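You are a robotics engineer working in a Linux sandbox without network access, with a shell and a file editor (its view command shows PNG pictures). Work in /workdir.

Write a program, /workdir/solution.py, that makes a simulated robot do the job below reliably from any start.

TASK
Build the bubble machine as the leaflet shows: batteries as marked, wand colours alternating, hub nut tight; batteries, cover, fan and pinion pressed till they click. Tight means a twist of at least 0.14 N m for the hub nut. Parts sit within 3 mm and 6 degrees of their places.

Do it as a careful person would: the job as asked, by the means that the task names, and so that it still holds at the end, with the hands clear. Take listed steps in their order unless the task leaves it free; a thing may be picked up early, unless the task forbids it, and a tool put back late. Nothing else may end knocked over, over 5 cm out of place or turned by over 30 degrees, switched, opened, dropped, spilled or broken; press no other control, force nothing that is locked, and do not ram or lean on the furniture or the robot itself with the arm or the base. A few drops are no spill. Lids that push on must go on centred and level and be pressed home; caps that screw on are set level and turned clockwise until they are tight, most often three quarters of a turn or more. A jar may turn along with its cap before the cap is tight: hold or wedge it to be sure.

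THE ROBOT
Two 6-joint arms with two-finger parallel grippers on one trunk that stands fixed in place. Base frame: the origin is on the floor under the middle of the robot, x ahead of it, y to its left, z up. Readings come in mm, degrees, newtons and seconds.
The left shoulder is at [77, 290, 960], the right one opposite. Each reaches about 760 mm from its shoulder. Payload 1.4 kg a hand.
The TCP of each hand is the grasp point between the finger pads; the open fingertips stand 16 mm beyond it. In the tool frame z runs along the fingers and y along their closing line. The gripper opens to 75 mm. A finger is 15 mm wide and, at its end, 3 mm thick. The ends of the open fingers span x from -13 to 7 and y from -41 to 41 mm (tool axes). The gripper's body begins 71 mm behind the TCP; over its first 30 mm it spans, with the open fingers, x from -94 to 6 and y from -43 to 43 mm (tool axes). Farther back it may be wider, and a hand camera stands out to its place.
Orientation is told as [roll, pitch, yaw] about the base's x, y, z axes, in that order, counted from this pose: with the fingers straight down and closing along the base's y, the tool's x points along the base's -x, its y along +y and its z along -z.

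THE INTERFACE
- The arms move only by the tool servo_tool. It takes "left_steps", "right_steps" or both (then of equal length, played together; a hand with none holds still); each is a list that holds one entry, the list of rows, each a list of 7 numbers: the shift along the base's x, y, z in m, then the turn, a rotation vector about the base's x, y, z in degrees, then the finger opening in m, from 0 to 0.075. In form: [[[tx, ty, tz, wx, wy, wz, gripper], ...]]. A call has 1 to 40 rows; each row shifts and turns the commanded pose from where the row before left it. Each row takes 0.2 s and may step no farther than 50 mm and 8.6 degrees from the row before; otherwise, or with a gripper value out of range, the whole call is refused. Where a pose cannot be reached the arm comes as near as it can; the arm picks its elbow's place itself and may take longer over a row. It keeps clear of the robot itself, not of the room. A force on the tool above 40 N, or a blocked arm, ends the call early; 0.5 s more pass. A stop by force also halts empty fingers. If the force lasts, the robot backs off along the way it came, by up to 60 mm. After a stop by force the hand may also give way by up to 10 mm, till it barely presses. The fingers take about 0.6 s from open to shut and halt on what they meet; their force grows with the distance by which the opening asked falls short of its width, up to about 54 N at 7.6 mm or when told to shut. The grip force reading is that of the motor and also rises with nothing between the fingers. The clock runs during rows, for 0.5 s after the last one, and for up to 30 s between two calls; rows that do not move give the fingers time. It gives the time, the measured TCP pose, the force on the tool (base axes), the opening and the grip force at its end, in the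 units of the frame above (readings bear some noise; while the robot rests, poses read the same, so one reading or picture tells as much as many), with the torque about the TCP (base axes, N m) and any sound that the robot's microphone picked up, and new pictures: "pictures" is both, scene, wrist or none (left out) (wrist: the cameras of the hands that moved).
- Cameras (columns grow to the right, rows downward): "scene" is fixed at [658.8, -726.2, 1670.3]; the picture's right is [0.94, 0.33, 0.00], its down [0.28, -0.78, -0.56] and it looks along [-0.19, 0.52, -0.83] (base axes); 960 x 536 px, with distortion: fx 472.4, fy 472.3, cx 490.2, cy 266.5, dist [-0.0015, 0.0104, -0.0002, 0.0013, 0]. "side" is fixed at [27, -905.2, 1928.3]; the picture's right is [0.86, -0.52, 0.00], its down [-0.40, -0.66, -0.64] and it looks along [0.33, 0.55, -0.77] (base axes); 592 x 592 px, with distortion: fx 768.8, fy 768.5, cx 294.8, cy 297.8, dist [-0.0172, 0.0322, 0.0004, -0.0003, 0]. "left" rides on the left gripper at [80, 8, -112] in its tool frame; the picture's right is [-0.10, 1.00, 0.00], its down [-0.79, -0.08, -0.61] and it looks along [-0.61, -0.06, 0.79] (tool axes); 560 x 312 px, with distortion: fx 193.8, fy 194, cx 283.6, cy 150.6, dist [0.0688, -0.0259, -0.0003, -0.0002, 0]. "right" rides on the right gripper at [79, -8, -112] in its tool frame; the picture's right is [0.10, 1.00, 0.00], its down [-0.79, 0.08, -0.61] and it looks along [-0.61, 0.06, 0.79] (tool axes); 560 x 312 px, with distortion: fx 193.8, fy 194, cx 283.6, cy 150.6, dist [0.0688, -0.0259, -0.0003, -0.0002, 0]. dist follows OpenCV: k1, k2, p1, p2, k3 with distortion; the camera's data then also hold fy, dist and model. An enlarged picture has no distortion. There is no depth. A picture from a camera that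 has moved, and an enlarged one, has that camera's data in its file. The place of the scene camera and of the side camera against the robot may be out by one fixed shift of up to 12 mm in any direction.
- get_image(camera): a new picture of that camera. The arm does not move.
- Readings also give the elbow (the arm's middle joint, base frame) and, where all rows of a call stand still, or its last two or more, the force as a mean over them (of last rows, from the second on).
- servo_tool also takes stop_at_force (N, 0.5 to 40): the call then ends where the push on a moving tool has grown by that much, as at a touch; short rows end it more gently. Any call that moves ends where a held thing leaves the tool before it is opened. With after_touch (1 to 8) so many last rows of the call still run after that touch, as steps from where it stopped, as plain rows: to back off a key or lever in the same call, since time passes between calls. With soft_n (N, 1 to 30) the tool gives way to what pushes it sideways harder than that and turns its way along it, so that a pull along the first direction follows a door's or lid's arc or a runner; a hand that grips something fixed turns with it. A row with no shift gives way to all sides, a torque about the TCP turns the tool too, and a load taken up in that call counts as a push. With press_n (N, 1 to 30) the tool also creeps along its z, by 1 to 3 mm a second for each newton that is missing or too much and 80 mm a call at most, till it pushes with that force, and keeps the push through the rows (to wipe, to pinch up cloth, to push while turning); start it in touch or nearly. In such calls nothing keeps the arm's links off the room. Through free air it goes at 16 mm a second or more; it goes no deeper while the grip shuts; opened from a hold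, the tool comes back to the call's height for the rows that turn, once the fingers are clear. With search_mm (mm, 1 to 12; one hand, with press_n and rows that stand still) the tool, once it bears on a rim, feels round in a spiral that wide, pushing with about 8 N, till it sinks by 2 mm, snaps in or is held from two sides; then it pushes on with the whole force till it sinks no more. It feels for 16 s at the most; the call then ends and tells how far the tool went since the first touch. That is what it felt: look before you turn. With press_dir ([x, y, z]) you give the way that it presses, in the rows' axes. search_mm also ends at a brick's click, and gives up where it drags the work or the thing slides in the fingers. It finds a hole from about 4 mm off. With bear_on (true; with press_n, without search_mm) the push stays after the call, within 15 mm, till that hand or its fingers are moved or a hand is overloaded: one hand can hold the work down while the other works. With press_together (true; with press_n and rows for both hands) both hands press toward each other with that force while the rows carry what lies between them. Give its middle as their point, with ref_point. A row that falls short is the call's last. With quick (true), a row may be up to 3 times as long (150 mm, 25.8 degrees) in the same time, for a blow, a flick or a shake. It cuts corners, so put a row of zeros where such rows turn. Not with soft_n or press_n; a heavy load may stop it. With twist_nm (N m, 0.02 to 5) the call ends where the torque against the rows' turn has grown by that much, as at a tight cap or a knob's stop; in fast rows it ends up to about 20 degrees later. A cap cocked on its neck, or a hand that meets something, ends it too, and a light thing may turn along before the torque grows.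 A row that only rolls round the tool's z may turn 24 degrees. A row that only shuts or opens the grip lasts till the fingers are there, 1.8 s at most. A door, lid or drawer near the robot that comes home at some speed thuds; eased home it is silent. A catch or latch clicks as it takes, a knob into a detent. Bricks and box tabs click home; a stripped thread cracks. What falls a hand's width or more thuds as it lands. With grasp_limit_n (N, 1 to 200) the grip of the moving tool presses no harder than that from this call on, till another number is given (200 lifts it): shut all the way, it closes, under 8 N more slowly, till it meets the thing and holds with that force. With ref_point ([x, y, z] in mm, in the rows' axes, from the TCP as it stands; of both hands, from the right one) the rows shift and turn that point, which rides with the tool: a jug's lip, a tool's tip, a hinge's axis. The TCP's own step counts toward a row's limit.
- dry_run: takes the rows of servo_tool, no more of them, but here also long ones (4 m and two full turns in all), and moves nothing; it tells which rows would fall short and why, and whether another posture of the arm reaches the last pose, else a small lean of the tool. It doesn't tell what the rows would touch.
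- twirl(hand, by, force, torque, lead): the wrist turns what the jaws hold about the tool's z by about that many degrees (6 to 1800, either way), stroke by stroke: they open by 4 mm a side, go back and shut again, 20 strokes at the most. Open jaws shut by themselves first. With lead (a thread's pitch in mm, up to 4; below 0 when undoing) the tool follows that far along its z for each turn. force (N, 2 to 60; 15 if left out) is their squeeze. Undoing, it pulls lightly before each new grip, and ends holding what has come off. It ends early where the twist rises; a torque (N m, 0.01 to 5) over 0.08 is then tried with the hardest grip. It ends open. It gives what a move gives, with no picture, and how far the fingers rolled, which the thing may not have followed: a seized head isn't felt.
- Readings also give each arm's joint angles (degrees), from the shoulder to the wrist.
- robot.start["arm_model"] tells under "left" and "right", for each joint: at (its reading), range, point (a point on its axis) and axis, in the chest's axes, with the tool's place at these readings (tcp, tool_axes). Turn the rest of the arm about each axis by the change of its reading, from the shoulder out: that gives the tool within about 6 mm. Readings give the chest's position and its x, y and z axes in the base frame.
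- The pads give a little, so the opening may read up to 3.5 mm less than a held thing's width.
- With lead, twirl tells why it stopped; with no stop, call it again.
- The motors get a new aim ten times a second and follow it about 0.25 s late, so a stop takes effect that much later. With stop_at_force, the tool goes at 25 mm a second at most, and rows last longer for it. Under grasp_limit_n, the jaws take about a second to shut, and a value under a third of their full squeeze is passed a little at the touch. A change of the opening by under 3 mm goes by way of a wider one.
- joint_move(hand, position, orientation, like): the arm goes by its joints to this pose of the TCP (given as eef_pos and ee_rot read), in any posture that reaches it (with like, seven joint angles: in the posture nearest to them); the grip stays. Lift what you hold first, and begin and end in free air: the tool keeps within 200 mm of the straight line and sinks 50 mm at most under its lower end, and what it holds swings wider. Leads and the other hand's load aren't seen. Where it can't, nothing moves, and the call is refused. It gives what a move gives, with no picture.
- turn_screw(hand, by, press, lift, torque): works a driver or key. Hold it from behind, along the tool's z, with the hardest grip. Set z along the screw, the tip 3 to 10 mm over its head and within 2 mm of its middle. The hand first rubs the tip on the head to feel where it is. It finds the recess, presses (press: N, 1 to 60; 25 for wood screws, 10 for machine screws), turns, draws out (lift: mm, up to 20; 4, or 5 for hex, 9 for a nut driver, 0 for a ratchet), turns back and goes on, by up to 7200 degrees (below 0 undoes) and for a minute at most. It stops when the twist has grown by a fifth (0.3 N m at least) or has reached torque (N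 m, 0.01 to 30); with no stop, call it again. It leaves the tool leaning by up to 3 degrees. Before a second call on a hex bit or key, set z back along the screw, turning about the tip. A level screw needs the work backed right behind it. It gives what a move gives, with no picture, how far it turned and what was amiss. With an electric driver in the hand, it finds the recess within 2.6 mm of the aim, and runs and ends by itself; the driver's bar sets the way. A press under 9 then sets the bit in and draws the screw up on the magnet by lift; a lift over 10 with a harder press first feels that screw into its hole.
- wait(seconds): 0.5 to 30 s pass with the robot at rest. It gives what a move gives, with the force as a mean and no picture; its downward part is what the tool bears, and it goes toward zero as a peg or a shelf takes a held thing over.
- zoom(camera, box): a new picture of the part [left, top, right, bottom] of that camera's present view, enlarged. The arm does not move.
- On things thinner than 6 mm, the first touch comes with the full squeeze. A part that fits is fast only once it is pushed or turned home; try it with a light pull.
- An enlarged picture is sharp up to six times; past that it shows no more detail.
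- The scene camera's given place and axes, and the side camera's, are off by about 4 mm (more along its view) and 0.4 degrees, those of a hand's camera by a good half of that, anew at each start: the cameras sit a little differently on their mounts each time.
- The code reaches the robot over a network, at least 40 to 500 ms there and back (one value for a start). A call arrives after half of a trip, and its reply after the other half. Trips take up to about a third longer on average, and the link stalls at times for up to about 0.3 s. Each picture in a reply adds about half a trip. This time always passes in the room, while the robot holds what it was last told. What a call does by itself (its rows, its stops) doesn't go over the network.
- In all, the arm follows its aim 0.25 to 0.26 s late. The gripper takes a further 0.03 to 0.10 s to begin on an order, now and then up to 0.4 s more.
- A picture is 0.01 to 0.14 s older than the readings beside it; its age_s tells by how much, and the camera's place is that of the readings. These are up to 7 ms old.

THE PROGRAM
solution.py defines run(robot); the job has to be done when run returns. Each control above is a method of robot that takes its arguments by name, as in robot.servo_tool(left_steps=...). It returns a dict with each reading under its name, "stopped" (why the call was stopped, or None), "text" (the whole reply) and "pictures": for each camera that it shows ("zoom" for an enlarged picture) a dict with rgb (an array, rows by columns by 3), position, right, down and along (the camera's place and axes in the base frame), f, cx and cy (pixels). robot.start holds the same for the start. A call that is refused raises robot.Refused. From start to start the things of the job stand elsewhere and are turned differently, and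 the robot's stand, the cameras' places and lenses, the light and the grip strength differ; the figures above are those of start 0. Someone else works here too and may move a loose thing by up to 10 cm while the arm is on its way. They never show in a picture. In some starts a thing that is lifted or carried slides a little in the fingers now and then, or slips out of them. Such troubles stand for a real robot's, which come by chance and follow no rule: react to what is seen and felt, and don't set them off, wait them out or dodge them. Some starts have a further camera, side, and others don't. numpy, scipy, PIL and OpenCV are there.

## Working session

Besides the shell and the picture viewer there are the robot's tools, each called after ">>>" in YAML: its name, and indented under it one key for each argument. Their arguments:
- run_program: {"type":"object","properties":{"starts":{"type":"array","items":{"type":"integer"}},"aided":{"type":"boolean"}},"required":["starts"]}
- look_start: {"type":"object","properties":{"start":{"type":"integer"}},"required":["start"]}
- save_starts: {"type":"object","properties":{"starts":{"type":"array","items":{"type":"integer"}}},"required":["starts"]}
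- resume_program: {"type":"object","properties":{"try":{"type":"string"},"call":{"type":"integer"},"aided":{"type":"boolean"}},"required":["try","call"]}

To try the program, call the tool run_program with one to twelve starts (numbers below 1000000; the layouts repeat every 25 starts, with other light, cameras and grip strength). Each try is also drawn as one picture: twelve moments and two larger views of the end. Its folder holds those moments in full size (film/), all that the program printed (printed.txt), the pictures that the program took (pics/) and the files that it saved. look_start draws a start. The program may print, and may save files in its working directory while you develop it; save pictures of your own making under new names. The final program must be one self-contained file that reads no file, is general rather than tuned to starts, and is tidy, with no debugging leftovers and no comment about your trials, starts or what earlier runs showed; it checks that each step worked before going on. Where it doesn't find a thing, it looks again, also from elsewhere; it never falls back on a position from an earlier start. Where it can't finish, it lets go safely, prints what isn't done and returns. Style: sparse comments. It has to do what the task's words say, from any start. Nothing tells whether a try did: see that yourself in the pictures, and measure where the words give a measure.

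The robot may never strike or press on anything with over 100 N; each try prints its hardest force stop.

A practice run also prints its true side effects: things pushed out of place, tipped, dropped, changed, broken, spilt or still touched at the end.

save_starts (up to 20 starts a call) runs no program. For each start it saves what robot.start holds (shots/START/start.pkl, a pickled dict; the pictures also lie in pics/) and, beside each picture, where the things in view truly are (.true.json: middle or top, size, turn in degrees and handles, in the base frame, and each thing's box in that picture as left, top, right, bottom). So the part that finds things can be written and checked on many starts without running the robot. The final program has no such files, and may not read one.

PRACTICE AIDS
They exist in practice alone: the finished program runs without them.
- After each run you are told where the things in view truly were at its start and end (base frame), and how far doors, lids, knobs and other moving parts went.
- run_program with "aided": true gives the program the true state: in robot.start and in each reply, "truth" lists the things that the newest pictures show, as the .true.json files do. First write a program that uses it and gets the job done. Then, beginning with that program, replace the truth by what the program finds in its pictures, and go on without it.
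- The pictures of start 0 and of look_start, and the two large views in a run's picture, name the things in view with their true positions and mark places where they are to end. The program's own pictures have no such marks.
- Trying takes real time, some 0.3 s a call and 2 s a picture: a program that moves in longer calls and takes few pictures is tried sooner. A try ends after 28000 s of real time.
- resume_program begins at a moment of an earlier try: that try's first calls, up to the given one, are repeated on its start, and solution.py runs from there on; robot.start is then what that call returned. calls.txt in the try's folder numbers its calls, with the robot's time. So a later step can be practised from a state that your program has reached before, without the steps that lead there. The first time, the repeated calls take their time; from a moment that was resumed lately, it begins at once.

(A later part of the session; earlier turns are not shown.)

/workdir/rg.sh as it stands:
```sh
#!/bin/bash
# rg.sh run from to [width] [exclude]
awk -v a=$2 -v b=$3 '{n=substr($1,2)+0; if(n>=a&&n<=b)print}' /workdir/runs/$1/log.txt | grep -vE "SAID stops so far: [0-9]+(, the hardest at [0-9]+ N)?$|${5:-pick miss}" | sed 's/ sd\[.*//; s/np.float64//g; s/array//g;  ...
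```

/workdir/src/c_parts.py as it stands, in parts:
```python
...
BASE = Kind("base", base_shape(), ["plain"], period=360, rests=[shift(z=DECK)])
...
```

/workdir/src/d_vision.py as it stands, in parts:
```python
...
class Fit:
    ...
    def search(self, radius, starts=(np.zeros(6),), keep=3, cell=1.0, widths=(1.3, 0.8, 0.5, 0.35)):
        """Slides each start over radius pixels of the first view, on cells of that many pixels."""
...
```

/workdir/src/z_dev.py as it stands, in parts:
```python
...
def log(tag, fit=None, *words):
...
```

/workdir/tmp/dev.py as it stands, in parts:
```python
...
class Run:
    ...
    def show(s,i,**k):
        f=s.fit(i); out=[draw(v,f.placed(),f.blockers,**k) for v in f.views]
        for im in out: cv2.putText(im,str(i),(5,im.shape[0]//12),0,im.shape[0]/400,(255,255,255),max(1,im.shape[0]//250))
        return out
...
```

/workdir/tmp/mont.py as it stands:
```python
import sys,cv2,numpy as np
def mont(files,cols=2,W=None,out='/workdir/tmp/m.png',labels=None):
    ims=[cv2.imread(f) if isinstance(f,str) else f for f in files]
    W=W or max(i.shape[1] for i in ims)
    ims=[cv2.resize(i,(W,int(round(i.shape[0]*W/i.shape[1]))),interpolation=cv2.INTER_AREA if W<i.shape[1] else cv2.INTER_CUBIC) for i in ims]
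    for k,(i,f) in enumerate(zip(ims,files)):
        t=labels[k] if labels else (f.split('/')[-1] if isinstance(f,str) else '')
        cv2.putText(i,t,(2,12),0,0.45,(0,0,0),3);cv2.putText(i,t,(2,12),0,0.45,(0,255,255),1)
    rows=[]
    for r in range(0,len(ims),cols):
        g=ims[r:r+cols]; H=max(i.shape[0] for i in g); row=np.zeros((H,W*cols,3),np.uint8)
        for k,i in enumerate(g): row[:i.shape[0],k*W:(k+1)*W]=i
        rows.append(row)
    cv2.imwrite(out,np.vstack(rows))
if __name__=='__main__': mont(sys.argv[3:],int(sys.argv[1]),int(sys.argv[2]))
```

>>> run_program:
  starts: [1,3,4,5,7,8,9,10,11,13,16,19]

```text
start 1: the program ran to its end; ended at 1913 s after 1258 calls; force stops 0; side effects: none; picture: runs/021_start1/film.png
truly, at the start (base frame, mm): fan motor middle [298.0, 331.0, 757.0], turned 10.0 degrees; gear motor middle [424.0, 315.0, 758.0], turned -177.0 degrees; fan duct middle [609.0, -92.0, 765.0], turned 150.0 degrees; small gear middle [326.0, -14.0, 749.0], turned -179.0 degrees; large gear middle [435.0, 175.0, 753.0], turned -155.0 degrees; wick holder middle [581.0, -178.0, 755.0], turned -112.0 degrees; foam wick middle [677.0, -209.0, 763.0], turned 121.0 degrees; wand hub middle [665.0, -394.0, 745.0], turned 113.0 degrees; yellow bubble wand middle [341.0, -375.0, 748.0], turned 4.0 degrees; pink bubble wand middle [469.0, -488.0, 748.0], turned 90.0 degrees; yellow bubble wand middle [390.0, -603.0, 748.0], turned -171.0 degrees; pink bubble wand middle [554.0, -310.0, 748.0], turned -29.0 degrees; yellow bubble wand middle [276.0, 52.0, 748.0], turned 117.0 degrees; pink bubble wand middle [466.0, -268.0, 748.0], turned -21.0 degrees; battery middle [357.0, 92.0, 747.0], turned -97.0 degrees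; battery middle [366.0, 169.0, 747.0], turned -116.0 degrees
truly, at the end (base frame, mm): fan motor middle [460.0, -142.0, 776.0], turned -91.0 degrees; gear motor middle [509.0, -55.0, 777.0], turned 105.0 degrees; fan duct middle [459.0, -142.0, 784.0], turned 152.0 degrees; small gear middle [503.0, -80.0, 794.0], turned 151.0 degrees; large gear middle [460.0, -80.0, 798.0], turned 176.0 degrees; wick holder middle [459.0, -18.0, 774.0], turned -68.0 degrees; foam wick middle [459.0, -18.0, 786.0], turned 150.0 degrees; wand hub middle [460.0, -80.0, 816.0], turned 151.0 degrees; yellow bubble wand middle [500.0, -102.0, 822.0], turned -29.0 degrees; pink bubble wand middle [461.0, -126.0, 822.0], turned -89.0 degrees; yellow bubble wand middle [421.0, -104.0, 822.0], turned -149.0 degrees; pink bubble wand middle [420.0, -58.0, 822.0], turned 151.0 degrees; yellow bubble wand middle [459.0, -35.0, 822.0], turned 92.0 degrees; pink bubble wand middle [499.0, -56.0, 822.0], turned 32.0 degrees; battery middle [473.0, 48.0, 768.0], turned -90.0 degrees; battery middle [447.0, 48.0, 768.0], turned -90.0 degrees
The bubble machine is built.
calls 1258 sim 1913 wall 3154 cpu 230

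start 3: the program ran to its end; ended at 2445 s after 1414 calls; force stops 0; side effects: none; picture: runs/021_start3/film.png
truly, at the start (base frame, mm): fan motor middle [379.0, 228.0, 757.0], turned -91.0 degrees; gear motor middle [452.0, 185.0, 758.0], turned 51.0 degrees; fan duct middle [371.0, 471.0, 765.0], turned -138.0 degrees; small gear middle [486.0, 298.0, 749.0], turned 106.0 degrees; large gear middle [609.0, 47.0, 753.0], turned -124.0 degrees; wick holder middle [363.0, -293.0, 755.0], turned -37.0 degrees; foam wick middle [357.0, -435.0, 763.0], turned -52.0 degrees; wand hub middle [458.0, -360.0, 745.0], turned 8.0 degrees; yellow bubble wand middle [302.0, -103.0, 748.0], turned -142.0 degrees; pink bubble wand middle [411.0, -544.0, 748.0], turned 61.0 degrees; yellow bubble wand middle [319.0, -581.0, 748.0], turned -119.0 degrees; pink bubble wand middle [446.0, -466.0, 748.0], turned -154.0 degrees; yellow bubble wand middle [613.0, -417.0, 748.0], turned -180.0 degrees; pink bubble wand middle [628.0, -504.0, 748.0], turned -144.0 degrees; battery middle [362.0, 93.0, 747.0], turned -101.0 degrees; battery middle [332.0, 178.0, 747.0], turned -82.0 degrees
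truly, at the end (base frame, mm): fan motor middle [460.0, -142.0, 776.0], turned -131.0 degrees; gear motor middle [510.0, -55.0, 777.0], turned 2.0 degrees; fan duct middle [460.0, -142.0, 784.0], turned 132.0 degrees; small gear middle [503.0, -80.0, 794.0], turned 46.0 degrees; large gear middle [460.0, -80.0, 798.0], turned -151.0 degrees; wick holder middle [461.0, -18.0, 774.0], turned 3.0 degrees; foam wick middle [460.0, -18.0, 786.0], turned 9.0 degrees; wand hub middle [460.0, -80.0, 816.0], turned 31.0 degrees; yellow bubble wand middle [421.0, -104.0, 822.0], turned -149.0 degrees; pink bubble wand middle [499.0, -57.0, 822.0], turned 31.0 degrees; yellow bubble wand middle [500.0, -103.0, 822.0], turned -29.0 degrees; pink bubble wand middle [460.0, -126.0, 822.0], turned -89.0 degrees; yellow bubble wand middle [460.0, -34.0, 822.0], turned 91.0 degrees; pink bubble wand middle [419.0, -58.0, 822.0], turned 151.0 degrees; battery middle [447.0, 48.0, 768.0], turned -89.0 degrees; battery middle [473.0, 48.0, 768.0], turned -89.0 degrees
Not done: tightening the hub nut and all that follows (it could not be brought there).
calls 1414 sim 2445 wall 3897 cpu 331

start 4: the program ran to its end; ended at 1306 s after 762 calls; force stops 0; side effects: none; picture: runs/021_start4/film.png
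truly, at the start (base frame, mm): fan motor middle [451.0, -7.0, 757.0], turned 13.0 degrees; gear motor middle [618.0, -240.0, 758.0], turned -118.0 degrees; fan duct middle [465.0, 283.0, 765.0], turned -96.0 degrees; small gear middle [338.0, 142.0, 749.0], turned 97.0 degrees; large gear middle [493.0, 203.0, 753.0], turned -74.0 degrees; wick holder middle [539.0, -465.0, 755.0], turned -4.0 degrees; foam wick middle [444.0, -377.0, 763.0], turned 148.0 degrees; wand hub middle [652.0, -579.0, 745.0], turned -61.0 degrees; yellow bubble wand middle [304.0, -213.0, 748.0], turned 62.0 degrees; pink bubble wand middle [540.0, -536.0, 748.0], turned -150.0 degrees; yellow bubble wand middle [304.0, -304.0, 748.0], turned 12.0 degrees; pink bubble wand middle [341.0, -647.0, 748.0], turned -64.0 degrees; yellow bubble wand middle [375.0, -541.0, 748.0], turned -90.0 degrees; pink bubble wand middle [346.0, -411.0, 748.0], turned 106.0 degrees; battery middle [325.0, 77.0, 747.0], turned -85.0 degrees; battery middle [347.0, -55.0, 747.0], turned -102.0 degrees
truly, at the end (base frame, mm): fan motor middle [460.0, -292.0, 776.0], turned -27.0 degrees; gear motor middle [510.0, -204.0, 777.0], turned -68.0 degrees; fan duct middle [461.0, -292.0, 784.0], turned 154.0 degrees; small gear middle [503.0, -230.0, 794.0], turned 57.0 degrees; large gear middle [460.0, -230.0, 798.0], turned -120.0 degrees; wick holder middle [460.0, -168.0, 774.0], turned 17.0 degrees; foam wick middle [461.0, -168.0, 786.0], turned 179.0 degrees; wand hub middle [460.0, -229.0, 816.0], turned -25.0 degrees; yellow bubble wand middle [464.0, -275.0, 822.0], turned -87.0 degrees; pink bubble wand middle [540.0, -536.0, 748.0], turned -150.0 degrees; yellow bubble wand middle [304.0,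 -304.0, 748.0], turned 12.0 degrees; pink bubble wand middle [502.0, -249.0, 822.0], turned -25.0 degrees; yellow bubble wand middle [498.0, -203.0, 822.0], turned 35.0 degrees; pink bubble wand middle [456.0, -184.0, 822.0], turned 95.0 degrees; battery middle [447.0, -102.0, 768.0], turned -91.0 degrees; battery middle [473.0, -102.0, 768.0], turned -90.0 degrees
    if isComplexType(type_):
       ~~~~~~~~~~~~~^^^^^^^
RecursionError: maximum recursion depth exceeded

calls 762 sim 1303 wall 1743 cpu 145

start 5: the program ran to its end; ended at 1589 s after 1112 calls; force stops 0; side effects: none; picture: runs/021_start5/film.png
truly, at the start (base frame, mm): fan motor middle [413.0, 124.0, 757.0], turned 55.0 degrees; gear motor middle [639.0, -47.0, 758.0], turned 164.0 degrees; fan duct middle [500.0, 208.0, 765.0], turned 153.0 degrees; small gear middle [539.0, 104.0, 749.0], turned -121.0 degrees; large gear middle [634.0, 242.0, 753.0], turned -156.0 degrees; wick holder middle [632.0, -394.0, 755.0], turned 103.0 degrees; foam wick middle [649.0, -229.0, 763.0], turned 12.0 degrees; wand hub middle [774.0, -513.0, 745.0], turned -34.0 degrees; yellow bubble wand middle [366.0, -137.0, 748.0], turned -5.0 degrees; pink bubble wand middle [359.0, -358.0, 748.0], turned -166.0 degrees; yellow bubble wand middle [565.0, -579.0, 748.0], turned 67.0 degrees; pink bubble wand middle [346.0, -213.0, 748.0], turned -73.0 degrees; yellow bubble wand middle [501.0, -387.0, 748.0], turned 132.0 degrees; pink bubble wand middle [352.0, -539.0, 748.0], turned 136.0 degrees; battery middle [472.0, 61.0, 747.0], turned -115.0 degrees; battery middle [356.0, -26.0, 747.0], turned -55.0 degrees
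truly, at the end (base frame, mm): fan motor middle [509.0, -241.0, 776.0], turned 18.0 degrees; gear motor middle [559.0, -154.0, 777.0], turned 74.0 degrees; fan duct middle [510.0, -242.0, 784.0], turned 112.0 degrees; small gear middle [553.0, -180.0, 794.0], turned -91.0 degrees; large gear middle [510.0, -180.0, 798.0], turned 174.0 degrees; wick holder middle [510.0, -118.0, 774.0], turned 120.0 degrees; foam wick middle [511.0, -118.0, 786.0], turned -2.0 degrees; wand hub middle [774.0, -513.0, 745.0], turned -34.0 degrees; yellow bubble wand middle [366.0, -137.0, 748.0], turned -5.0 degrees; pink bubble wand middle [359.0, -358.0, 748.0], turned -166.0 degrees; yellow bubble wand middle [565.0, -579.0, 748.0], turned 67.0 degrees; pink bubble wand middle [346.0, -213.0, 748.0], turned -73.0 degrees; yellow bubble wand middle [501.0, -387.0, 748.0], turned 132.0 degrees; pink bubble wand middle [352.0, -539.0, 748.0], turned 136.0 degrees; battery middle [497.0, -52.0, 768.0], turned -90.0 degrees; battery middle [523.0, -52.0, 768.0], turned -91.0 degrees
Not done: fitting the foam wick and all that follows (it does not sit right).
calls 1112 sim 1589 wall 2135 cpu 190

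start 7: the program ran to its end; ended at 1883 s after 1119 calls; force stops 0; side effects: none; picture: runs/021_start7/film.png
truly, at the start (base frame, mm): fan motor middle [672.0, -46.0, 757.0], turned -69.0 degrees; gear motor middle [402.0, 332.0, 758.0], turned -95.0 degrees; fan duct middle [592.0, 310.0, 765.0], turned 133.0 degrees; small gear middle [442.0, 221.0, 749.0], turned 92.0 degrees; large gear middle [350.0, 265.0, 753.0], turned 161.0 degrees; wick holder middle [386.0, -437.0, 755.0], turned 179.0 degrees; foam wick middle [375.0, -257.0, 763.0], turned 32.0 degrees; wand hub middle [559.0, -339.0, 745.0], turned 70.0 degrees; yellow bubble wand middle [336.0, -585.0, 748.0], turned -120.0 degrees; pink bubble wand middle [381.0, -66.0, 748.0], turned -82.0 degrees; yellow bubble wand middle [372.0, -321.0, 748.0], turned 138.0 degrees; pink bubble wand middle [626.0, -458.0, 748.0], turned 66.0 degrees; yellow bubble wand middle [640.0, -204.0, 748.0], turned -138.0 degrees; pink bubble wand middle [475.0, -439.0, 748.0], turned 116.0 degrees; battery middle [463.0, 151.0, 747.0], turned -70.0 degrees; battery middle [349.0, 177.0, 747.0], turned -98.0 degrees
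truly, at the end (base frame, mm): fan motor middle [510.0, -142.0, 776.0], turned -70.0 degrees; gear motor middle [560.0, -55.0, 777.0], turned 175.0 degrees; fan duct middle [511.0, -142.0, 784.0], turned 113.0 degrees; small gear middle [553.0, -80.0, 794.0], turned 42.0 degrees; large gear middle [510.0, -79.0, 798.0], turned 89.0 degrees; wick holder middle [511.0, -17.0, 774.0], turned -153.0 degrees; foam wick middle [511.0, -17.0, 786.0], turned 45.0 degrees; wand hub middle [510.0, -80.0, 816.0], turned 91.0 degrees; yellow bubble wand middle [550.0, -102.0, 822.0], turned -27.0 degrees; pink bubble wand middle [549.0, -56.0, 822.0], turned 32.0 degrees; yellow bubble wand middle [471.0, -104.0, 822.0], turned -148.0 degrees; pink bubble wand middle [470.0, -57.0, 822.0], turned 149.0 degrees; yellow bubble wand middle [510.0, -34.0, 822.0], turned 89.0 degrees; pink bubble wand middle [511.0, -126.0, 822.0], turned -89.0 degrees; battery middle [523.0, 48.0, 768.0], turned -90.0 degrees; battery middle [497.0, 48.0, 768.0], turned -90.0 degrees
Not done: fitting the hub nut and all that follows (stopped in row 4 (right hand): the arm was blocked (hand on something outside); the commanded pose is now the measured one).
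calls 1119 sim 1883 wall 2564 cpu 198

start 8: the program ran to its end; ended at 1797 s after 1164 calls; force stops 0; side effects: none; picture: runs/021_start8/film.png
truly, at the start (base frame, mm): fan motor middle [697.0, -16.0, 757.0], turned -84.0 degrees; gear motor middle [391.0, 52.0, 758.0], turned -33.0 degrees; fan duct middle [596.0, 196.0, 765.0], turned -67.0 degrees; small gear middle [347.0, 310.0, 749.0], turned -79.0 degrees; large gear middle [686.0, 48.0, 753.0], turned 100.0 degrees; wick holder middle [361.0, -144.0, 755.0], turned -150.0 degrees; foam wick middle [399.0, -346.0, 763.0], turned -103.0 degrees; wand hub middle [687.0, -136.0, 745.0], turned -35.0 degrees; yellow bubble wand middle [369.0, -415.0, 748.0], turned -57.0 degrees; pink bubble wand middle [572.0, -274.0, 748.0], turned -79.0 degrees; yellow bubble wand middle [668.0, -519.0, 748.0], turned 156.0 degrees; pink bubble wand middle [467.0, -395.0, 748.0], turned -69.0 degrees; yellow bubble wand middle [318.0, -244.0, 748.0], turned -45.0 degrees; pink bubble wand middle [448.0, -274.0, 748.0], turned 82.0 degrees; battery middle [496.0, 136.0, 747.0], turned -72.0 degrees; battery middle [405.0, 123.0, 747.0], turned -56.0 degrees
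truly, at the end (base frame, mm): fan motor middle [509.0, -141.0, 776.0], turned -142.0 degrees; gear motor middle [558.0, -55.0, 777.0], turned -53.0 degrees; fan duct middle [509.0, -142.0, 784.0], turned -127.0 degrees; small gear middle [552.0, -80.0, 794.0], turned 171.0 degrees; large gear middle [509.0, -79.0, 798.0], turned 90.0 degrees; wick holder middle [510.0, -17.0, 774.0], turned -130.0 degrees; foam wick middle [510.0, -17.0, 786.0], turned -62.0 degrees; wand hub middle [509.0, -79.0, 816.0], turned -90.0 degrees; yellow bubble wand middle [469.0, -56.0, 822.0], turned 150.0 degrees; pink bubble wand middle [509.0, -33.0, 822.0], turned 90.0 degrees; yellow bubble wand middle [549.0, -56.0, 822.0], turned 30.0 degrees; pink bubble wand middle [549.0, -102.0, 822.0], turned -30.0 degrees; yellow bubble wand middle [509.0, -125.0, 822.0], turned -90.0 degrees; pink bubble wand middle [469.0, -102.0, 822.0], turned -150.0 degrees; battery middle [497.0, 48.0, 768.0], turned -90.0 degrees; battery middle [523.0, 48.0, 768.0], turned -90.0 degrees
The bubble machine is built.
calls 1164 sim 1797 wall 3027 cpu 207

start 9: the program ran to its end; ended at 3690 s after 2512 calls; force stops 0; side effects: none; picture: runs/021_start9/film.png
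truly, at the start (base frame, mm): fan motor middle [279.0, -102.0, 757.0], turned -89.0 degrees; gear motor middle [558.0, 208.0, 758.0], turned -71.0 degrees; fan duct middle [621.0, 17.0, 765.0], turned -40.0 degrees; small gear middle [617.0, 166.0, 749.0], turned 9.0 degrees; large gear middle [488.0, 152.0, 753.0], turned -88.0 degrees; wick holder middle [559.0, -348.0, 755.0], turned -119.0 degrees; foam wick middle [415.0, -551.0, 763.0], turned -76.0 degrees; wand hub middle [749.0, -347.0, 745.0], turned -68.0 degrees; yellow bubble wand middle [317.0, -7.0, 748.0], turned -34.0 degrees; pink bubble wand middle [475.0, -325.0, 748.0], turned 159.0 degrees; yellow bubble wand middle [387.0, -402.0, 748.0], turned -160.0 degrees; pink bubble wand middle [563.0, -507.0, 748.0], turned 37.0 degrees; yellow bubble wand middle [768.0, -462.0, 748.0], turned -13.0 degrees; pink bubble wand middle [359.0, -623.0, 748.0], turned -101.0 degrees; battery middle [327.0, 164.0, 747.0], turned -93.0 degrees; battery middle [386.0, 133.0, 747.0], turned -93.0 degrees
truly, at the end (base frame, mm): fan motor middle [423.0, -206.0, 776.0], turned -154.0 degrees; gear motor middle [480.0, -124.0, 777.0], turned -128.0 degrees; fan duct middle [423.0, -206.0, 784.0], turned -43.0 degrees; small gear middle [471.0, -148.0, 794.0], turned -46.0 degrees; large gear middle [428.0, -144.0, 798.0], turned -126.0 degrees; wick holder middle [435.0, -82.0, 774.0], turned -118.0 degrees; foam wick middle [435.0, -82.0, 786.0], turned -77.0 degrees; wand hub middle [428.0, -144.0, 816.0], turned -96.0 degrees; yellow bubble wand middle [465.0, -172.0, 822.0], turned -37.0 degrees; pink bubble wand middle [423.0, -190.0, 822.0], turned -98.0 degrees; yellow bubble wand middle [387.0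, -162.0, 822.0], turned -156.0 degrees; pink bubble wand middle [391.0, -117.0, 822.0], turned 143.0 degrees; yellow bubble wand middle [433.0, -99.0, 822.0], turned 84.0 degrees; pink bubble wand middle [470.0, -125.0, 822.0], turned 24.0 degrees; battery middle [428.0, -16.0, 768.0], turned -95.0 degrees; battery middle [454.0, -18.0, 768.0], turned -96.0 degrees
Not done: tightening the hub nut and all that follows (it could not be brought there).
calls 2512 sim 3690 wall 5875 cpu 784

start 10: the program ran to its end; ended at 3391 s after 1643 calls; force stops 0; side effects: none; picture: runs/021_start10/film.png
truly, at the start (base frame, mm): fan motor middle [304.0, -4.0, 757.0], turned -134.0 degrees; gear motor middle [507.0, 118.0, 758.0], turned 43.0 degrees; fan duct middle [583.0, 283.0, 765.0], turned -135.0 degrees; small gear middle [297.0, 252.0, 749.0], turned -176.0 degrees; large gear middle [625.0, 151.0, 753.0], turned -79.0 degrees; wick holder middle [632.0, -358.0, 755.0], turned 66.0 degrees; foam wick middle [295.0, -603.0, 763.0], turned 46.0 degrees; wand hub middle [674.0, -459.0, 745.0], turned 145.0 degrees; yellow bubble wand middle [332.0, -499.0, 748.0], turned 89.0 degrees; pink bubble wand middle [602.0, -249.0, 748.0], turned -1.0 degrees; yellow bubble wand middle [359.0, -251.0, 748.0], turned 85.0 degrees; pink bubble wand middle [637.0, -572.0, 748.0], turned -70.0 degrees; yellow bubble wand middle [296.0, -293.0, 748.0], turned -97.0 degrees; pink bubble wand middle [423.0, -372.0, 748.0], turned -120.0 degrees; battery middle [322.0, 122.0, 747.0], turned -95.0 degrees; battery middle [430.0, 120.0, 747.0], turned -54.0 degrees
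truly, at the end (base frame, mm): fan motor middle [453.0, -244.0, 776.0], turned 153.0 degrees; gear motor middle [504.0, -158.0, 777.0], turned -68.0 degrees; fan duct middle [453.0, -244.0, 784.0], turned 112.0 degrees; small gear middle [497.0, -183.0, 794.0], turned 123.0 degrees; large gear middle [454.0, -181.0, 798.0], turned -109.0 degrees; wick holder middle [456.0, -120.0, 774.0], turned 78.0 degrees; foam wick middle [456.0, -120.0, 786.0], turned 146.0 degrees; wand hub middle [454.0, -182.0, 816.0], turned 158.0 degrees; yellow bubble wand middle [417.0, -210.0, 822.0], turned -144.0 degrees; pink bubble wand middle [490.0, -154.0, 822.0], turned 38.0 degrees; yellow bubble wand middle [496.0, -199.0, 822.0], turned -23.0 degrees; pink bubble wand middle [412.0, -164.0, 822.0], turned 157.0 degrees; yellow bubble wand middle [448.0, -136.0, 822.0], turned 97.0 degrees; pink bubble wand middle [460.0, -227.0, 822.0], turned -83.0 degrees; battery middle [470.0, -54.0, 768.0], turned -91.0 degrees; battery middle [444.0, -54.0, 768.0], turned -91.0 degrees
The bubble machine is built.
calls 1643 sim 3390 wall 4868 cpu 474

start 11: the program ran to its end; ended at 2371 s after 1450 calls; force stops 0; side effects: none; picture: runs/021_start11/film.png
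truly, at the start (base frame, mm): fan motor middle [614.0, -10.0, 757.0], turned -62.0 degrees; gear motor middle [344.0, 5.0, 758.0], turned 86.0 degrees; fan duct middle [455.0, 203.0, 765.0], turned 90.0 degrees; small gear middle [372.0, 377.0, 749.0], turned -159.0 degrees; large gear middle [627.0, 417.0, 753.0], turned 59.0 degrees; wick holder middle [548.0, -521.0, 755.0], turned 38.0 degrees; foam wick middle [367.0, -205.0, 763.0], turned 153.0 degrees; wand hub middle [536.0, -350.0, 745.0], turned -47.0 degrees; yellow bubble wand middle [289.0, -260.0, 748.0], turned -80.0 degrees; pink bubble wand middle [260.0, -71.0, 748.0], turned -65.0 degrees; yellow bubble wand middle [326.0, -421.0, 748.0], turned -37.0 degrees; pink bubble wand middle [350.0, -652.0, 748.0], turned -22.0 degrees; yellow bubble wand middle [348.0, -575.0, 748.0], turned 68.0 degrees; pink bubble wand middle [385.0, -301.0, 748.0], turned 111.0 degrees; battery middle [302.0, 51.0, 747.0], turned -93.0 degrees; battery middle [480.0, 102.0, 747.0], turned -58.0 degrees
truly, at the end (base frame, mm): fan motor middle [459.0, -191.0, 776.0], turned -71.0 degrees; gear motor middle [509.0, -104.0, 777.0], turned 77.0 degrees; fan duct middle [459.0, -191.0, 784.0], turned 50.0 degrees; small gear middle [502.0, -129.0, 794.0], turned 91.0 degrees; large gear middle [460.0, -129.0, 798.0], turned 5.0 degrees; wick holder middle [460.0, -66.0, 774.0], turned 68.0 degrees; foam wick middle [461.0, -66.0, 786.0], turned 164.0 degrees; wand hub middle [460.0, -129.0, 816.0], turned -26.0 degrees; yellow bubble wand middle [456.0, -83.0, 822.0], turned 94.0 degrees; pink bubble wand middle [463.0, -175.0, 822.0], turned -85.0 degrees; yellow bubble wand middle [500.0, -149.0, 822.0],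 turned -26.0 degrees; pink bubble wand middle [497.0, -104.0, 822.0], turned 34.0 degrees; yellow bubble wand middle [421.0, -155.0, 822.0], turned -146.0 degrees; pink bubble wand middle [418.0, -109.0, 822.0], turned 153.0 degrees; battery middle [447.0, -1.0, 768.0], turned -89.0 degrees; battery middle [473.0, -1.0, 768.0], turned -90.0 degrees
Not done: tightening the hub nut and all that follows (it could not be brought there).
calls 1450 sim 2371 wall 3829 cpu 362

start 13: the program ran to its end; ended at 1527 s after 1140 calls; force stops 0; side effects: none; picture: runs/021_start13/film.png
truly, at the start (base frame, mm): fan motor middle [630.0, -35.0, 757.0], turned 91.0 degrees; gear motor middle [656.0, 148.0, 758.0], turned 0.0 degrees; fan duct middle [630.0, 457.0, 765.0], turned 42.0 degrees; small gear middle [517.0, 502.0, 749.0], turned 48.0 degrees; large gear middle [505.0, 153.0, 753.0], turned 18.0 degrees; wick holder middle [417.0, -395.0, 755.0], turned -60.0 degrees; foam wick middle [717.0, -125.0, 763.0], turned -92.0 degrees; wand hub middle [749.0, -309.0, 745.0], turned -30.0 degrees; yellow bubble wand middle [431.0, -297.0, 748.0], turned -92.0 degrees; pink bubble wand middle [389.0, -22.0, 748.0], turned 123.0 degrees; yellow bubble wand middle [696.0, -193.0, 748.0], turned 161.0 degrees; pink bubble wand middle [568.0, -353.0, 748.0], turned -179.0 degrees; yellow bubble wand middle [523.0, -492.0, 748.0], turned -97.0 degrees; pink bubble wand middle [371.0, -197.0, 748.0], turned -132.0 degrees; battery middle [331.0, 160.0, 747.0], turned -83.0 degrees; battery middle [425.0, 135.0, 747.0], turned -64.0 degrees
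truly, at the end (base frame, mm): fan motor middle [510.0, -141.0, 776.0], turned 61.0 degrees; gear motor middle [560.0, -55.0, 777.0], turned -50.0 degrees; fan duct middle [510.0, -142.0, 784.0], turned 13.0 degrees; small gear middle [553.0, -80.0, 794.0], turned -32.0 degrees; large gear middle [510.0, -80.0, 798.0], turned -2.0 degrees; wick holder middle [511.0, -18.0, 774.0], turned 14.0 degrees; foam wick middle [511.0, -18.0, 786.0], turned -121.0 degrees; wand hub middle [749.0, -309.0, 745.0], turned -30.0 degrees; yellow bubble wand middle [431.0, -297.0, 748.0], turned -92.0 degrees; pink bubble wand middle [389.0, -22.0, 748.0], turned 123.0 degrees; yellow bubble wand middle [512.0, -269.0, 748.0], turned -180.0 degrees; pink bubble wand middle [568.0, -353.0, 748.0], turned -179.0 degrees; yellow bubble wand middle [523.0, -492.0, 748.0], turned -97.0 degrees; pink bubble wand middle [371.0, -197.0, 748.0], turned -132.0 degrees; battery middle [497.0, 48.0, 768.0], turned -89.0 degrees; battery middle [523.0, 48.0, 768.0], turned -90.0 degrees
Not done: fitting the foam wick and all that follows (it does not sit right).
calls 1140 sim 1527 wall 2182 cpu 188

start 16: the program ran to its end; ended at 2605 s after 1563 calls; force stops 0; side effects: none; picture: runs/021_start16/film.png
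truly, at the start (base frame, mm): fan motor middle [308.0, 2.0, 757.0], turned -34.0 degrees; gear motor middle [261.0, 150.0, 758.0], turned -1.0 degrees; fan duct middle [622.0, 42.0, 765.0], turned 51.0 degrees; small gear middle [402.0, 227.0, 749.0], turned 103.0 degrees; large gear middle [496.0, 200.0, 753.0], turned -129.0 degrees; wick holder middle [673.0, -118.0, 755.0], turned -172.0 degrees; foam wick middle [602.0, -561.0, 763.0], turned -44.0 degrees; wand hub middle [518.0, -433.0, 745.0], turned -140.0 degrees; yellow bubble wand middle [325.0, -86.0, 748.0], turned 139.0 degrees; pink bubble wand middle [302.0, -231.0, 748.0], turned 165.0 degrees; yellow bubble wand middle [323.0, -448.0, 748.0], turned 19.0 degrees; pink bubble wand middle [412.0, -611.0, 748.0], turned 54.0 degrees; yellow bubble wand middle [684.0, -442.0, 748.0], turned -60.0 degrees; pink bubble wand middle [445.0, -323.0, 748.0], turned 180.0 degrees; battery middle [376.0, 137.0, 747.0], turned -91.0 degrees; battery middle [296.0, 64.0, 747.0], turned -108.0 degrees
truly, at the end (base frame, mm): fan motor middle [398.0, -257.0, 776.0], turned -92.0 degrees; gear motor middle [458.0, -177.0, 777.0], turned -60.0 degrees; fan duct middle [398.0, -257.0, 784.0], turned 22.0 degrees; small gear middle [449.0, -201.0, 794.0], turned 95.0 degrees; large gear middle [406.0, -196.0, 798.0], turned -177.0 degrees; wick holder middle [414.0, -134.0, 774.0], turned 170.0 degrees; foam wick middle [415.0, -134.0, 786.0], turned 8.0 degrees; wand hub middle [406.0, -196.0, 816.0], turned -147.0 degrees; yellow bubble wand middle [367.0, -221.0, 822.0], turned -147.0 degrees; pink bubble wand middle [364.0, -175.0, 822.0], turned 153.0 degrees; yellow bubble wand middle [447.0, -217.0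, 822.0], turned -27.0 degrees; pink bubble wand middle [444.0, -170.0, 822.0], turned 33.0 degrees; yellow bubble wand middle [403.0, -150.0, 822.0], turned 93.0 degrees; pink bubble wand middle [408.0, -241.0, 822.0], turned -87.0 degrees; battery middle [411.0, -67.0, 768.0], turned -97.0 degrees; battery middle [437.0, -71.0, 768.0], turned -98.0 degrees
Not done: fitting the hub nut and all that follows (it does not sit right).
calls 1563 sim 2605 wall 3913 cpu 544

start 19: the program ran to its end; ended at 760 s after 293 calls; force stops 0; side effects: none; picture: runs/021_start19/film.png
truly, at the start (base frame, mm): fan motor middle [477.0, 302.0, 757.0], turned -7.0 degrees; gear motor middle [628.0, -243.0, 758.0], turned 145.0 degrees; fan duct middle [408.0, 338.0, 765.0], turned -164.0 degrees; small gear middle [326.0, 10.0, 749.0], turned 4.0 degrees; large gear middle [470.0, 127.0, 753.0], turned 134.0 degrees; wick holder middle [459.0, -498.0, 755.0], turned -130.0 degrees; foam wick middle [526.0, -425.0, 763.0], turned 164.0 degrees; wand hub middle [552.0, -648.0, 745.0], turned -16.0 degrees; yellow bubble wand middle [448.0, -379.0, 748.0], turned -167.0 degrees; pink bubble wand middle [395.0, -248.0, 748.0], turned -45.0 degrees; yellow bubble wand middle [348.0, -385.0, 748.0], turned -11.0 degrees; pink bubble wand middle [329.0, -618.0, 748.0], turned -76.0 degrees; yellow bubble wand middle [369.0, -148.0, 748.0], turned -48.0 degrees; pink bubble wand middle [638.0, -396.0, 748.0], turned 59.0 degrees; battery middle [379.0, 127.0, 747.0], turned -90.0 degrees; battery middle [390.0, 54.0, 747.0], turned -92.0 degrees
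truly, at the end (base frame, mm): fan motor middle [477.0, 302.0, 757.0], turned -7.0 degrees; gear motor middle [628.0, -243.0, 758.0], turned 145.0 degrees; fan duct middle [408.0, 338.0, 765.0], turned -164.0 degrees; small gear middle [326.0, 10.0, 749.0], turned 4.0 degrees; large gear middle [470.0, 127.0, 753.0], turned 134.0 degrees; wick holder middle [459.0, -498.0, 755.0], turned -130.0 degrees; foam wick middle [526.0, -425.0, 763.0], turned 164.0 degrees; wand hub middle [552.0, -648.0, 745.0], turned -16.0 degrees; yellow bubble wand middle [448.0, -379.0, 748.0], turned -167.0 degrees; pink bubble wand middle [395.0, -248.0, 748.0], turned -45.0 degrees; yellow bubble wand middle [348.0, -385.0, 748.0], turned -11.0 degrees; pink bubble wand middle [329.0, -618.0, 748.0], turned -76.0 degrees; yellow bubble wand middle [369.0, -148.0, 748.0], turned -48.0 degrees; pink bubble wand middle [638.0, -396.0, 748.0], turned 59.0 degrees; battery middle [497.0, -52.0, 768.0], turned -91.0 degrees; battery middle [523.0, -52.0, 768.0], turned -91.0 degrees
Not done: fitting the cover and all that follows (it could not be brought there).
calls 293 sim 760 wall 676 cpu 46
```

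```bash
cd /workdir && cat > sm.py <<'E'
import sys,re,glob
W=int(sys.argv[2]) if len(sys.argv)>2 else 700
for d in sorted(glob.glob(f'/workdir/runs/{sys.argv[1]}'),key=lambda d:int(d.split('start')[1])):
    out=[]
    for l in open(d+'/log.txt'):
        m=re.match(r'\[(\d+) (\d+)s\] (PLAN|FETCH|DRAG|SETBACK|PECK|RESULT|BASE MOVED|gone|STROKE|Traceback|TOPPLED|FINAL|NOTE)(.*)',l)
        if not m: continue
        n,t,tag,rest=m.groups()
        if tag=='PLAN': w=f"|{n}{rest.split('[')[0].rstrip()}:"+''.join(x[0] for x in re.findall(r"'(left|right)'",rest))
        elif tag=='RESULT':
            v=[float(x) for x in rest.split('[')[1].split(']')[0].split()]; e=sum(x*x for x in v[:2])**.5; s=float(re.search(r'score (\S+)',rest)[1])
            w='ok' if e<1.6 and s>.33 else f'R({e:.1f},{v[2]:.0f},{s})'
        elif tag=='SETBACK': w=f'!{n}'+('DROP' if 'slipped' in rest else 'blocked' if 'blocked' in rest else rest.replace('it is ','').replace('it ','')[:22])
        elif tag=='PECK': w='p'
        elif tag=='STROKE': w='s'
        elif tag=='DRAG': w='DRAG'
        else: w=tag+rest.split('[')[0].rstrip()[:40]
        if out and out[-1][0]==w: out[-1][1]+=1
        else: out.append([w,1])
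    s=' '.join(w+(f'x{k}' if k>1 else '') for w,k in out)+' |'
    s=re.sub(r'\|\d+[a-z ]+:[lr] ok (?=\|)','.',s).replace(' wand','')
    print(d.split('start')[-1]+':',s[:W])
E
python sm.py '021_*' 520
```

```text
1: .....|221 pinion:l p ok .....|446 foam wick:r ok R(0.7,1,0.31) R(0.6,1,0.3) !492 does not sright |493 foam wick:r ok R(0.8,1,0.32) R(0.8,1,0.3) !537 does not sright |538 foam wick:r ok R(0.8,1,0.3) R(0.9,1,0.28) !581 does not sright |582 foam wick:r ok R(0.3,1,0.3) R(0.4,1,0.29) !624 does not sright .......|881 pink:rl .|941 hub nut:r ok sx14 R(1.3,1,0.27) R(1.3,1,0.32) s R(1.3,1,0.26) R(1.2,1,0.32) s R(1.3,1,0.28) R(1.2,1,0.31) |
3: ...............|598 pink:r p ok .|693 yellow:rl .|754 pink:rr .|819 hub nut:r ok sx14 R(0.3,1,0.3) ok s R(0.5,1,0.29) ok s R(1.0,1,0.3) ok s okx2 s R(0.6,1,0.29) R(1.3,1,0.32) s okx2 !1231 the arm cannot go the s R(0.5,1,0.3) R(1.3,1,0.33) s R(0.4,1,0.23) R(1.3,1,0.33) s okx2 s ok R(1.6,1,0.32) s R(0.8,1,0.28) R(1.5,1,0.31) !1384 the arm cannot go the s R(0.7,1,0.26) R(1.6,1,0.33) |
4: ..|123 cover:r okx2 .....|341 fan duct:lr .|404 large gear:r !409 lies farther off than ...|523 hub:r !538 the grip missed ..|619 pink:r !635 sits badly in the fin ...|762 yellow:r Traceback (most recent call last): |
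5: ..|118 cover:l ok !158 the machine is not wh ok ...|276 fan:lr .....|493 foam wick:r ok R(0.7,1,0.32) R(0.9,1,0.32) !537 does not sright |538 foam wick:r ok R(0.7,1,0.31) R(0.9,1,0.33) !581 does not sright |582 foam wick:r ok R(0.4,1,0.32) R(0.6,1,0.31) !624 does not sright |625 foam wick:r ok R(0.8,1,0.32) R(0.7,1,0.31) !666 does not sright |667 foam wick:r ok R(0.7,1,0.31) R(0.8,1,0.3) !715 does not sright |716 foam wick:r ok R(0.2,1,0.31)x2 !759 does not sright |760 foam wick:r ok R(0.6,1,0.31) R(0.4,1,0.31) !80
7: FETCH fan motor 15.55 ...........|466 foam wick:r okx2 R(1.0,1,0.32) !511 does not sright |512 foam wick:r ok R(0.6,1,0.33) R(0.5,1,0.32) !557 does not sright |558 foam wick:r okx2 R(0.8,1,0.33) !597 does not sright ....|746 pink:lr ..|849 yellow:rr !853 not where was |857 yellow: DRAG |869 yellow:rr ..|978 hub nut: DRAG !985blocked |988 hub nut: DRAG !995blocked |998 hub nut: DRAG !1005blocked |1008 hub nut: DRAG !1015blocked |1018 hub nut: DRAG !1025blocked |1028 hub nut: DRAG !1035blocked |1038 hub nut: DRAG !10
8: FETCH fan motor 20.95 ....|214 fan motor:r p ok .|292 fan:l R(1.9,1,0.48) .|366 fan duct:l gone fan duct !368 something has been mo ...|488 foam wick:r R(1.8,1,0.48) .....|709 yellow:rr .|775 pink:r !791 sits badly in the fin .|844 hub nut:r ok sx14 R(1.4,1,0.27) ok s R(1.6,1,0.33) ok s ok |
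9: .|87 battery:l px2 ok ......|341 fan duct:r R(0.2,4,0.28) R(0.7,3,0.24) R(0.9,3,0.25) !392 does not sright ...|504 foam wick:r p ok R(0.5,1,0.32) R(0.5,1,0.31) !558 does not sright |559 foam wick:r ok R(0.5,1,0.31) R(0.3,1,0.32) !600 does not sright |601 foam wick:r ok R(0.7,1,0.31)x2 !641 does not sright |642 foam wick:r ok R(0.4,1,0.32) R(0.5,1,0.31) !683 does not sright |684 foam wick:r ok R(0.5,1,0.32) R(0.4,1,0.31) !725 does not sright |726 foam wick:r ok R(0.5,1,0.32) R(0.4,1,0.31) !767 does not sright |768 f
10: .....|236 pinion:l p ok ..|349 fan duct:lr .....|565 yellow:r !579 sits badly in the fin |592 yellow:r px4 R(1.7,-0,0.47) |689 pink:r !702DROP .|744 pink:r !759 sits badly in the fin |771 pink:r !785 sits badly in the fin ..|876 yellow:r okx2 |925 pink:rr |955 pink:r p ok |1005 hub nut:r okx3 !1052 does not sright |1053 hub nut:r okx3 !1095 does not sright BASE MOVED 3.36 |1096 hub nut:r ok sx14 okx2 s R(1.2,1,0.33) ok s R(1.2,1,0.33) ok s R(1.2,1,0.33) ok s R(1.2,1,0.33) ok s okx2 s okx2 s okx2 s okx2 s R(1.0,1,0.
11: ..............|568 pink:r px2 ok |637 pink:r !652 sits badly in the fin .|704 yellow:r p ok |759 yellow:r !770 the grip missed ..|848 hub nut:r ok sx14 okx2 s okx2 s ok R(1.1,1,0.29) s ok !1180 the arm cannot go the s R(1.1,1,0.33) ok s okx2 s ok R(1.2,1,0.32) s ok !1283 the arm cannot go the s okx2 s R(1.2,1,0.32) R(1.4,1,0.33) s ok R(1.2,1,0.31) s ok !1393 the arm cannot go the s R(1.2,1,0.3) ok s R(1.2,1,0.32) ok |
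13: FETCH yellow 24.29 DRAG FETCH yellow 7.26 ...........|495 foam wick:r R(0.9,1,0.31) R(0.9,1,0.29) R(0.8,1,0.29) !551 does not sright |552 foam wick:r ok R(0.4,1,0.31) R(0.4,1,0.3) !601 does not sright |602 foam wick:r ok R(0.5,1,0.31) R(0.5,1,0.3) !644 does not sright |645 foam wick:r R(0.5,1,0.33) R(0.5,1,0.3)x2 !690 does not sright |691 foam wick:r ok R(0.3,1,0.31) R(0.3,1,0.3) !732 does not sright |733 foam wick:r ok R(0.3,1,0.31)x2 !780 does not sright |781 foam wick:r R(0.7,1,0.33) R(0.7,1,0.3) R(0.7,1,0.32) !
16: ..|137 cover:r okx2 ..|246 pinion:l p ok |285 fan:l DRAG |311 fan:lr !327 the hand does not get |329 fan:lr .....|557 foam wick:r ok R(0.5,1,0.31) R(0.3,1,0.29) !604 does not sright ......|816 yellow:rr !820 lies farther off than |822 yellow:rr ..|915 hub nut:r okx3 !960 does not sright |961 hub nut:r okx3 !1004 does not sright |1005 hub nut:r BASE MOVED 9.91 okx3 !1048 does not sright |1049 hub nut:r BASE MOVED 8.14 okx3 !1090 does not sright |1091 hub nut:r okx3 !1133 does not sright BASE MOVED 4.82 |1134 hub nut
19: ..|125 cover: DRAG |138 cover: DRAG |150 cover: DRAG |162 cover: DRAG |174 cover: DRAG |186 cover: DRAG |198 cover: DRAG |210 cover: DRAG |222 cover: DRAG |234 cover: DRAG |246 cover: DRAG |258 cover: DRAG |270 cover: DRAG |282 cover: DRAG |
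```

```bash
cd /workdir && ./rg.sh 021_start5 515 537 125 'pick miss|locate|measure|base|lower|hand' ; ./rg.sh 021_start11 1040 1075 125 'pick miss|locate|measure|base|creep|wheel'; ./rg.sh 021_start16 935 960 125 'pick miss|locate|measure|base|wheel'
```

```text
516 parent #266 0.72 n203 d[0.0 -0.1 -0. 0. -0. 0. ]
521 press 6 [-0.4 0.0 -0.3 0.1 -0.3 0.0] [0.6 0.2 9.49]
524 parent #270 0.63 n383 d[0.2 -0.0 -0. -0. -0. 0. ]
524 seated [0.6 0.1 0.8 0.2 -0.4 0.0] [-1.1 0. 3.21]
528 free #273 0.63 n328 d[0.7 -0.0 0.9 -0.2 -0.3 -5.61]
528 RESULT foam wick [0.6 0.0 0.9 -0.2 -0.3 0.3] #274 0.37 n326 d[0.6 0.0 0. 0. 0. 0.34]
533 free #277 0.55 n360 d[0.8 0.0 1.0 -0.1 -0.3 7.72]
533 RESULT foam wick [0.6 0.0 1.0 -0.1 -0.3 0.7] #278 0.32 n354 d[0.6 0.0 0. 0. -0. 0.74]
537 free #281 0.58 n359 d[0.9 0.1 0.9 -0.1 -0.3 7.58]
537 RESULT foam wick [0.8 0.1 0.9 -0.1 -0.3 0.8] #282 0.32 n355 d[0.8 0.1 0. 0. 0. 0.82]
537 SETBACK it does not sit right
1040 STROKE 28.9 41
1056 STROKE 28.4 41
1070 STROKE 28.9 41
935 in hand hub nut #553 0.64 n266 d[-0.2 0.1 0.5 0.4 -0.0 -0.12]
935 aim [1.1 0.8 13.8 -0.4 -0.1 0.0] [0.5 0.2 0.56]
938 in hand hub nut #557 0.70 n188 d[0.1 -0.1 -0.4 -0.2 0.0 0.08]
939 lower 0 [-0.3 -0.8 8.4 0.0 0.0 -0.2] [1.1 0.7 -0.7]
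940 lower 0 [-1.8 -0.6 5.2 0.0 0.1 -0.1] [0.6 -0.5 -0.2]
941 lower 0 [-1.0 -0.4 2.8 0.0 0.1 -0.0] [0.1 -0.3 0.4]
942 lower 0 [-0.2 0.1 0.6 0.2 -0.1 -0.1 ] [2. 0.4 2. ]
943 press 6 [-1.0 -0.1 -1.2 -0.0 -0.0 -0.0] [0.0 -0.3 7.6 ]
947 in hand hub nut #562 0.71 n269 d[-0.1 0.0 0.4 0.0 0.2 -0.02]
947 seated [0.3 -0.0 0.7 -0.1 -0.1 -0.0] [-0.2 0.0 2.4 ]
952 free #567 0.67 n315 d[0.3 -0.3 0.7 -0.2 -0.0 1.5 ]
952 RESULT hub nut [0.7 -0.5 0.7 -0.2 -0.0 -0.0] #568 0.49 n314 d[0.7 -0.5 0. 0. -0. -0.01]
956 free #574 0.62 n329 d[0.3 -0.2 0.7 -0.2 -0.3 -0.78]
956 RESULT hub nut [0.8 -0.5 0.7 -0.2 -0.3 -0.0] #575 0.42 n327 d[0.8 -0.5 0. 0. -0. -0.01]
960 free #581 0.67 n329 d[0.3 -0.0 0.7 -0.2 -0.3 0.25]
960 RESULT hub nut [0.6 -0.6 0.7 -0.2 -0.3 0. ] #582 0.46 n328 d[0.6 -0.6 0. 0. 0. 0. ]
960 SETBACK it does not sit right
```

```bash
cd /workdir && ./rg.sh 021_start19 125 162 150 'locate|base|free|RESULT' ; ./rg.sh 021_start7 978 996 200 'locate|base|free|RESULT|wheel'; ./rg.sh 021_start9 375 392 130 'locate|base|wheel|in hand'
```

```text
125 PLAN cover []
125 DRAG cover [-20.0 77.5 55.5 -18.2 1.1 -61.7] [-76.2 79.3 0. ] [-3.9 13.5 26.21]
128 measure cover #56 0.87 n178 d[-1.4 2.6 -2.4 0.7 1.0 -0.03]
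132 touch [-0.8 -1.7 -3.3 -0.4 0.1 -0.3] [1.8 -0.8 4.16]
133 pulled [-87.5 72.4 -25.7 0.0 3.8 -2.1] [2.0 -1.5 0.49]
138 PLAN cover []
138 DRAG cover [-19.9 76.9 56.0 -16.8 1.0 -62.2] [-76.1 79.4 0. ] [-4.4 13.0 26.65]
140 measure cover #58 0.88 n184 d[-1.2 2.6 -4.2 0.8 0.9 0.22]
144 touch [-0.9 -0.6 -3.8 -0.2 0.1 -0.6 ] [0.8 -0.1 4.31]
145 pulled [-88.1 73.1 -25.8 0.0 3.6 -2.0] [2.2 -1.8 0.8 ]
150 PLAN cover []
150 DRAG cover [-20. 76.9 56.4 -17.4 1.1 -62.2] [-76.2 79.3 0. ] [-3.9 13.0 26.33]
152 measure cover #60 0.86 n185 d[-0.9 2.6 -4.3 0.8 0.8 0.22]
156 touch [-1.4 -0.6 -3.4 -0.4 0.8 -0.2] [2.2 -0.6 4.12]
157 pulled [-88.6 74.0 -25.4 -0.1 4.3 -1.8] [2.1 -1.9 0.58]
162 PLAN cover []
162 DRAG cover [-19.9 76.8 56.4 -17.4 1.1 -62.2] [-76.2 79.3 0. ] [-4.0 12.8 26.26]
978 PLAN hub nut []
978 DRAG hub nut [-8.9 79.4 53.7 -15.6 2.5 -65.5 ] [-109.2 12.5 0. ] [1.5 -4.1 22.18]
981 measure hub nut #596 0.76 n211 d[8.8 0.9 -0.5 -0.3 -0.1 -0. ]
985 SAID stops so far: 1 | stopped in row 4 (right hand): the arm was blocked (hand on something outside); the commanded pose is now the measured one
985 SETBACK stopped in row 4 (right hand): the arm was blocked (hand on something outside); the commanded pose is now the measured one
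988 PLAN hub nut []
988 DRAG hub nut [-8.8 80.0 52.0 -14.1 1.9 -64.8] [-109.2 12.6 0. ] [-4.2 -6.0 22.18]
991 measure hub nut #598 0.75 n213 d[-2.5 -5.1 0.0 -0.1 -0.0 -0. ]
995 SAID stops so far: 2 | stopped in row 4 (right hand): the arm was blocked (hand on something outside); the commanded pose is now the measured one
995 SETBACK stopped in row 4 (right hand): the arm was blocked (hand on something outside); the commanded pose is now the measured one
375 press 6 [0.2 0.0 -1.7 -0.0 -0.2 0.0] [1.0 0.4 5.27]
378 seated [0.4 -0.3 -0.7 -0.2 -0.4 0.0] [-0.1 0. 0.41]
382 free #195 0.38 n1057 d[0.3 0.6 3.8 1.7 -3.5 1.69]
382 RESULT fan duct [-0.1 -0.1 3.8 1.7 -3.5 -0.0] #196 0.28 n1072 d[-0.1 -0.1 0. 0. -0. -0.01]
386 free #200 0.55 n1397 d[1.5 -0.2 3.1 0.4 -6.4 3.09]
386 RESULT fan duct [-0.7 0.0 3.1 0.4 -6.4 -0.0] #201 0.24 n1354 d[-0.7 0.0 -0. 0. -0. -0.01]
392 free #205 0.65 n1313 d[1.8 0.1 3.2 1.7 -6.5 -3.68]
392 RESULT fan duct [-0.2 -0.8 3.2 1.7 -6.5 -2.1] #206 0.25 n1267 d[-0.2 -0.8 -0. 0. -0. -2.17]
392 SETBACK it does not sit right
```

```bash
cd /workdir/tmp && cat > v1.py <<'E'
from dev import *
ims=[]
for name,n0 in(('021_start19',125),('021_start7',978)):
    R=Run(name); i=[i for i,r in enumerate(R.L['fits']) if r['tag']=='measure' and r['n']>n0][0]
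    ims+=R.show(i,k=1)
    ims.append(cv2.imread(sorted(glob.glob(R.dir+'/film/*.png'))[-2 if n0==125 else -1]))
mont(ims,2,1200)
E
python v1.py
```

```text
(no output)
```

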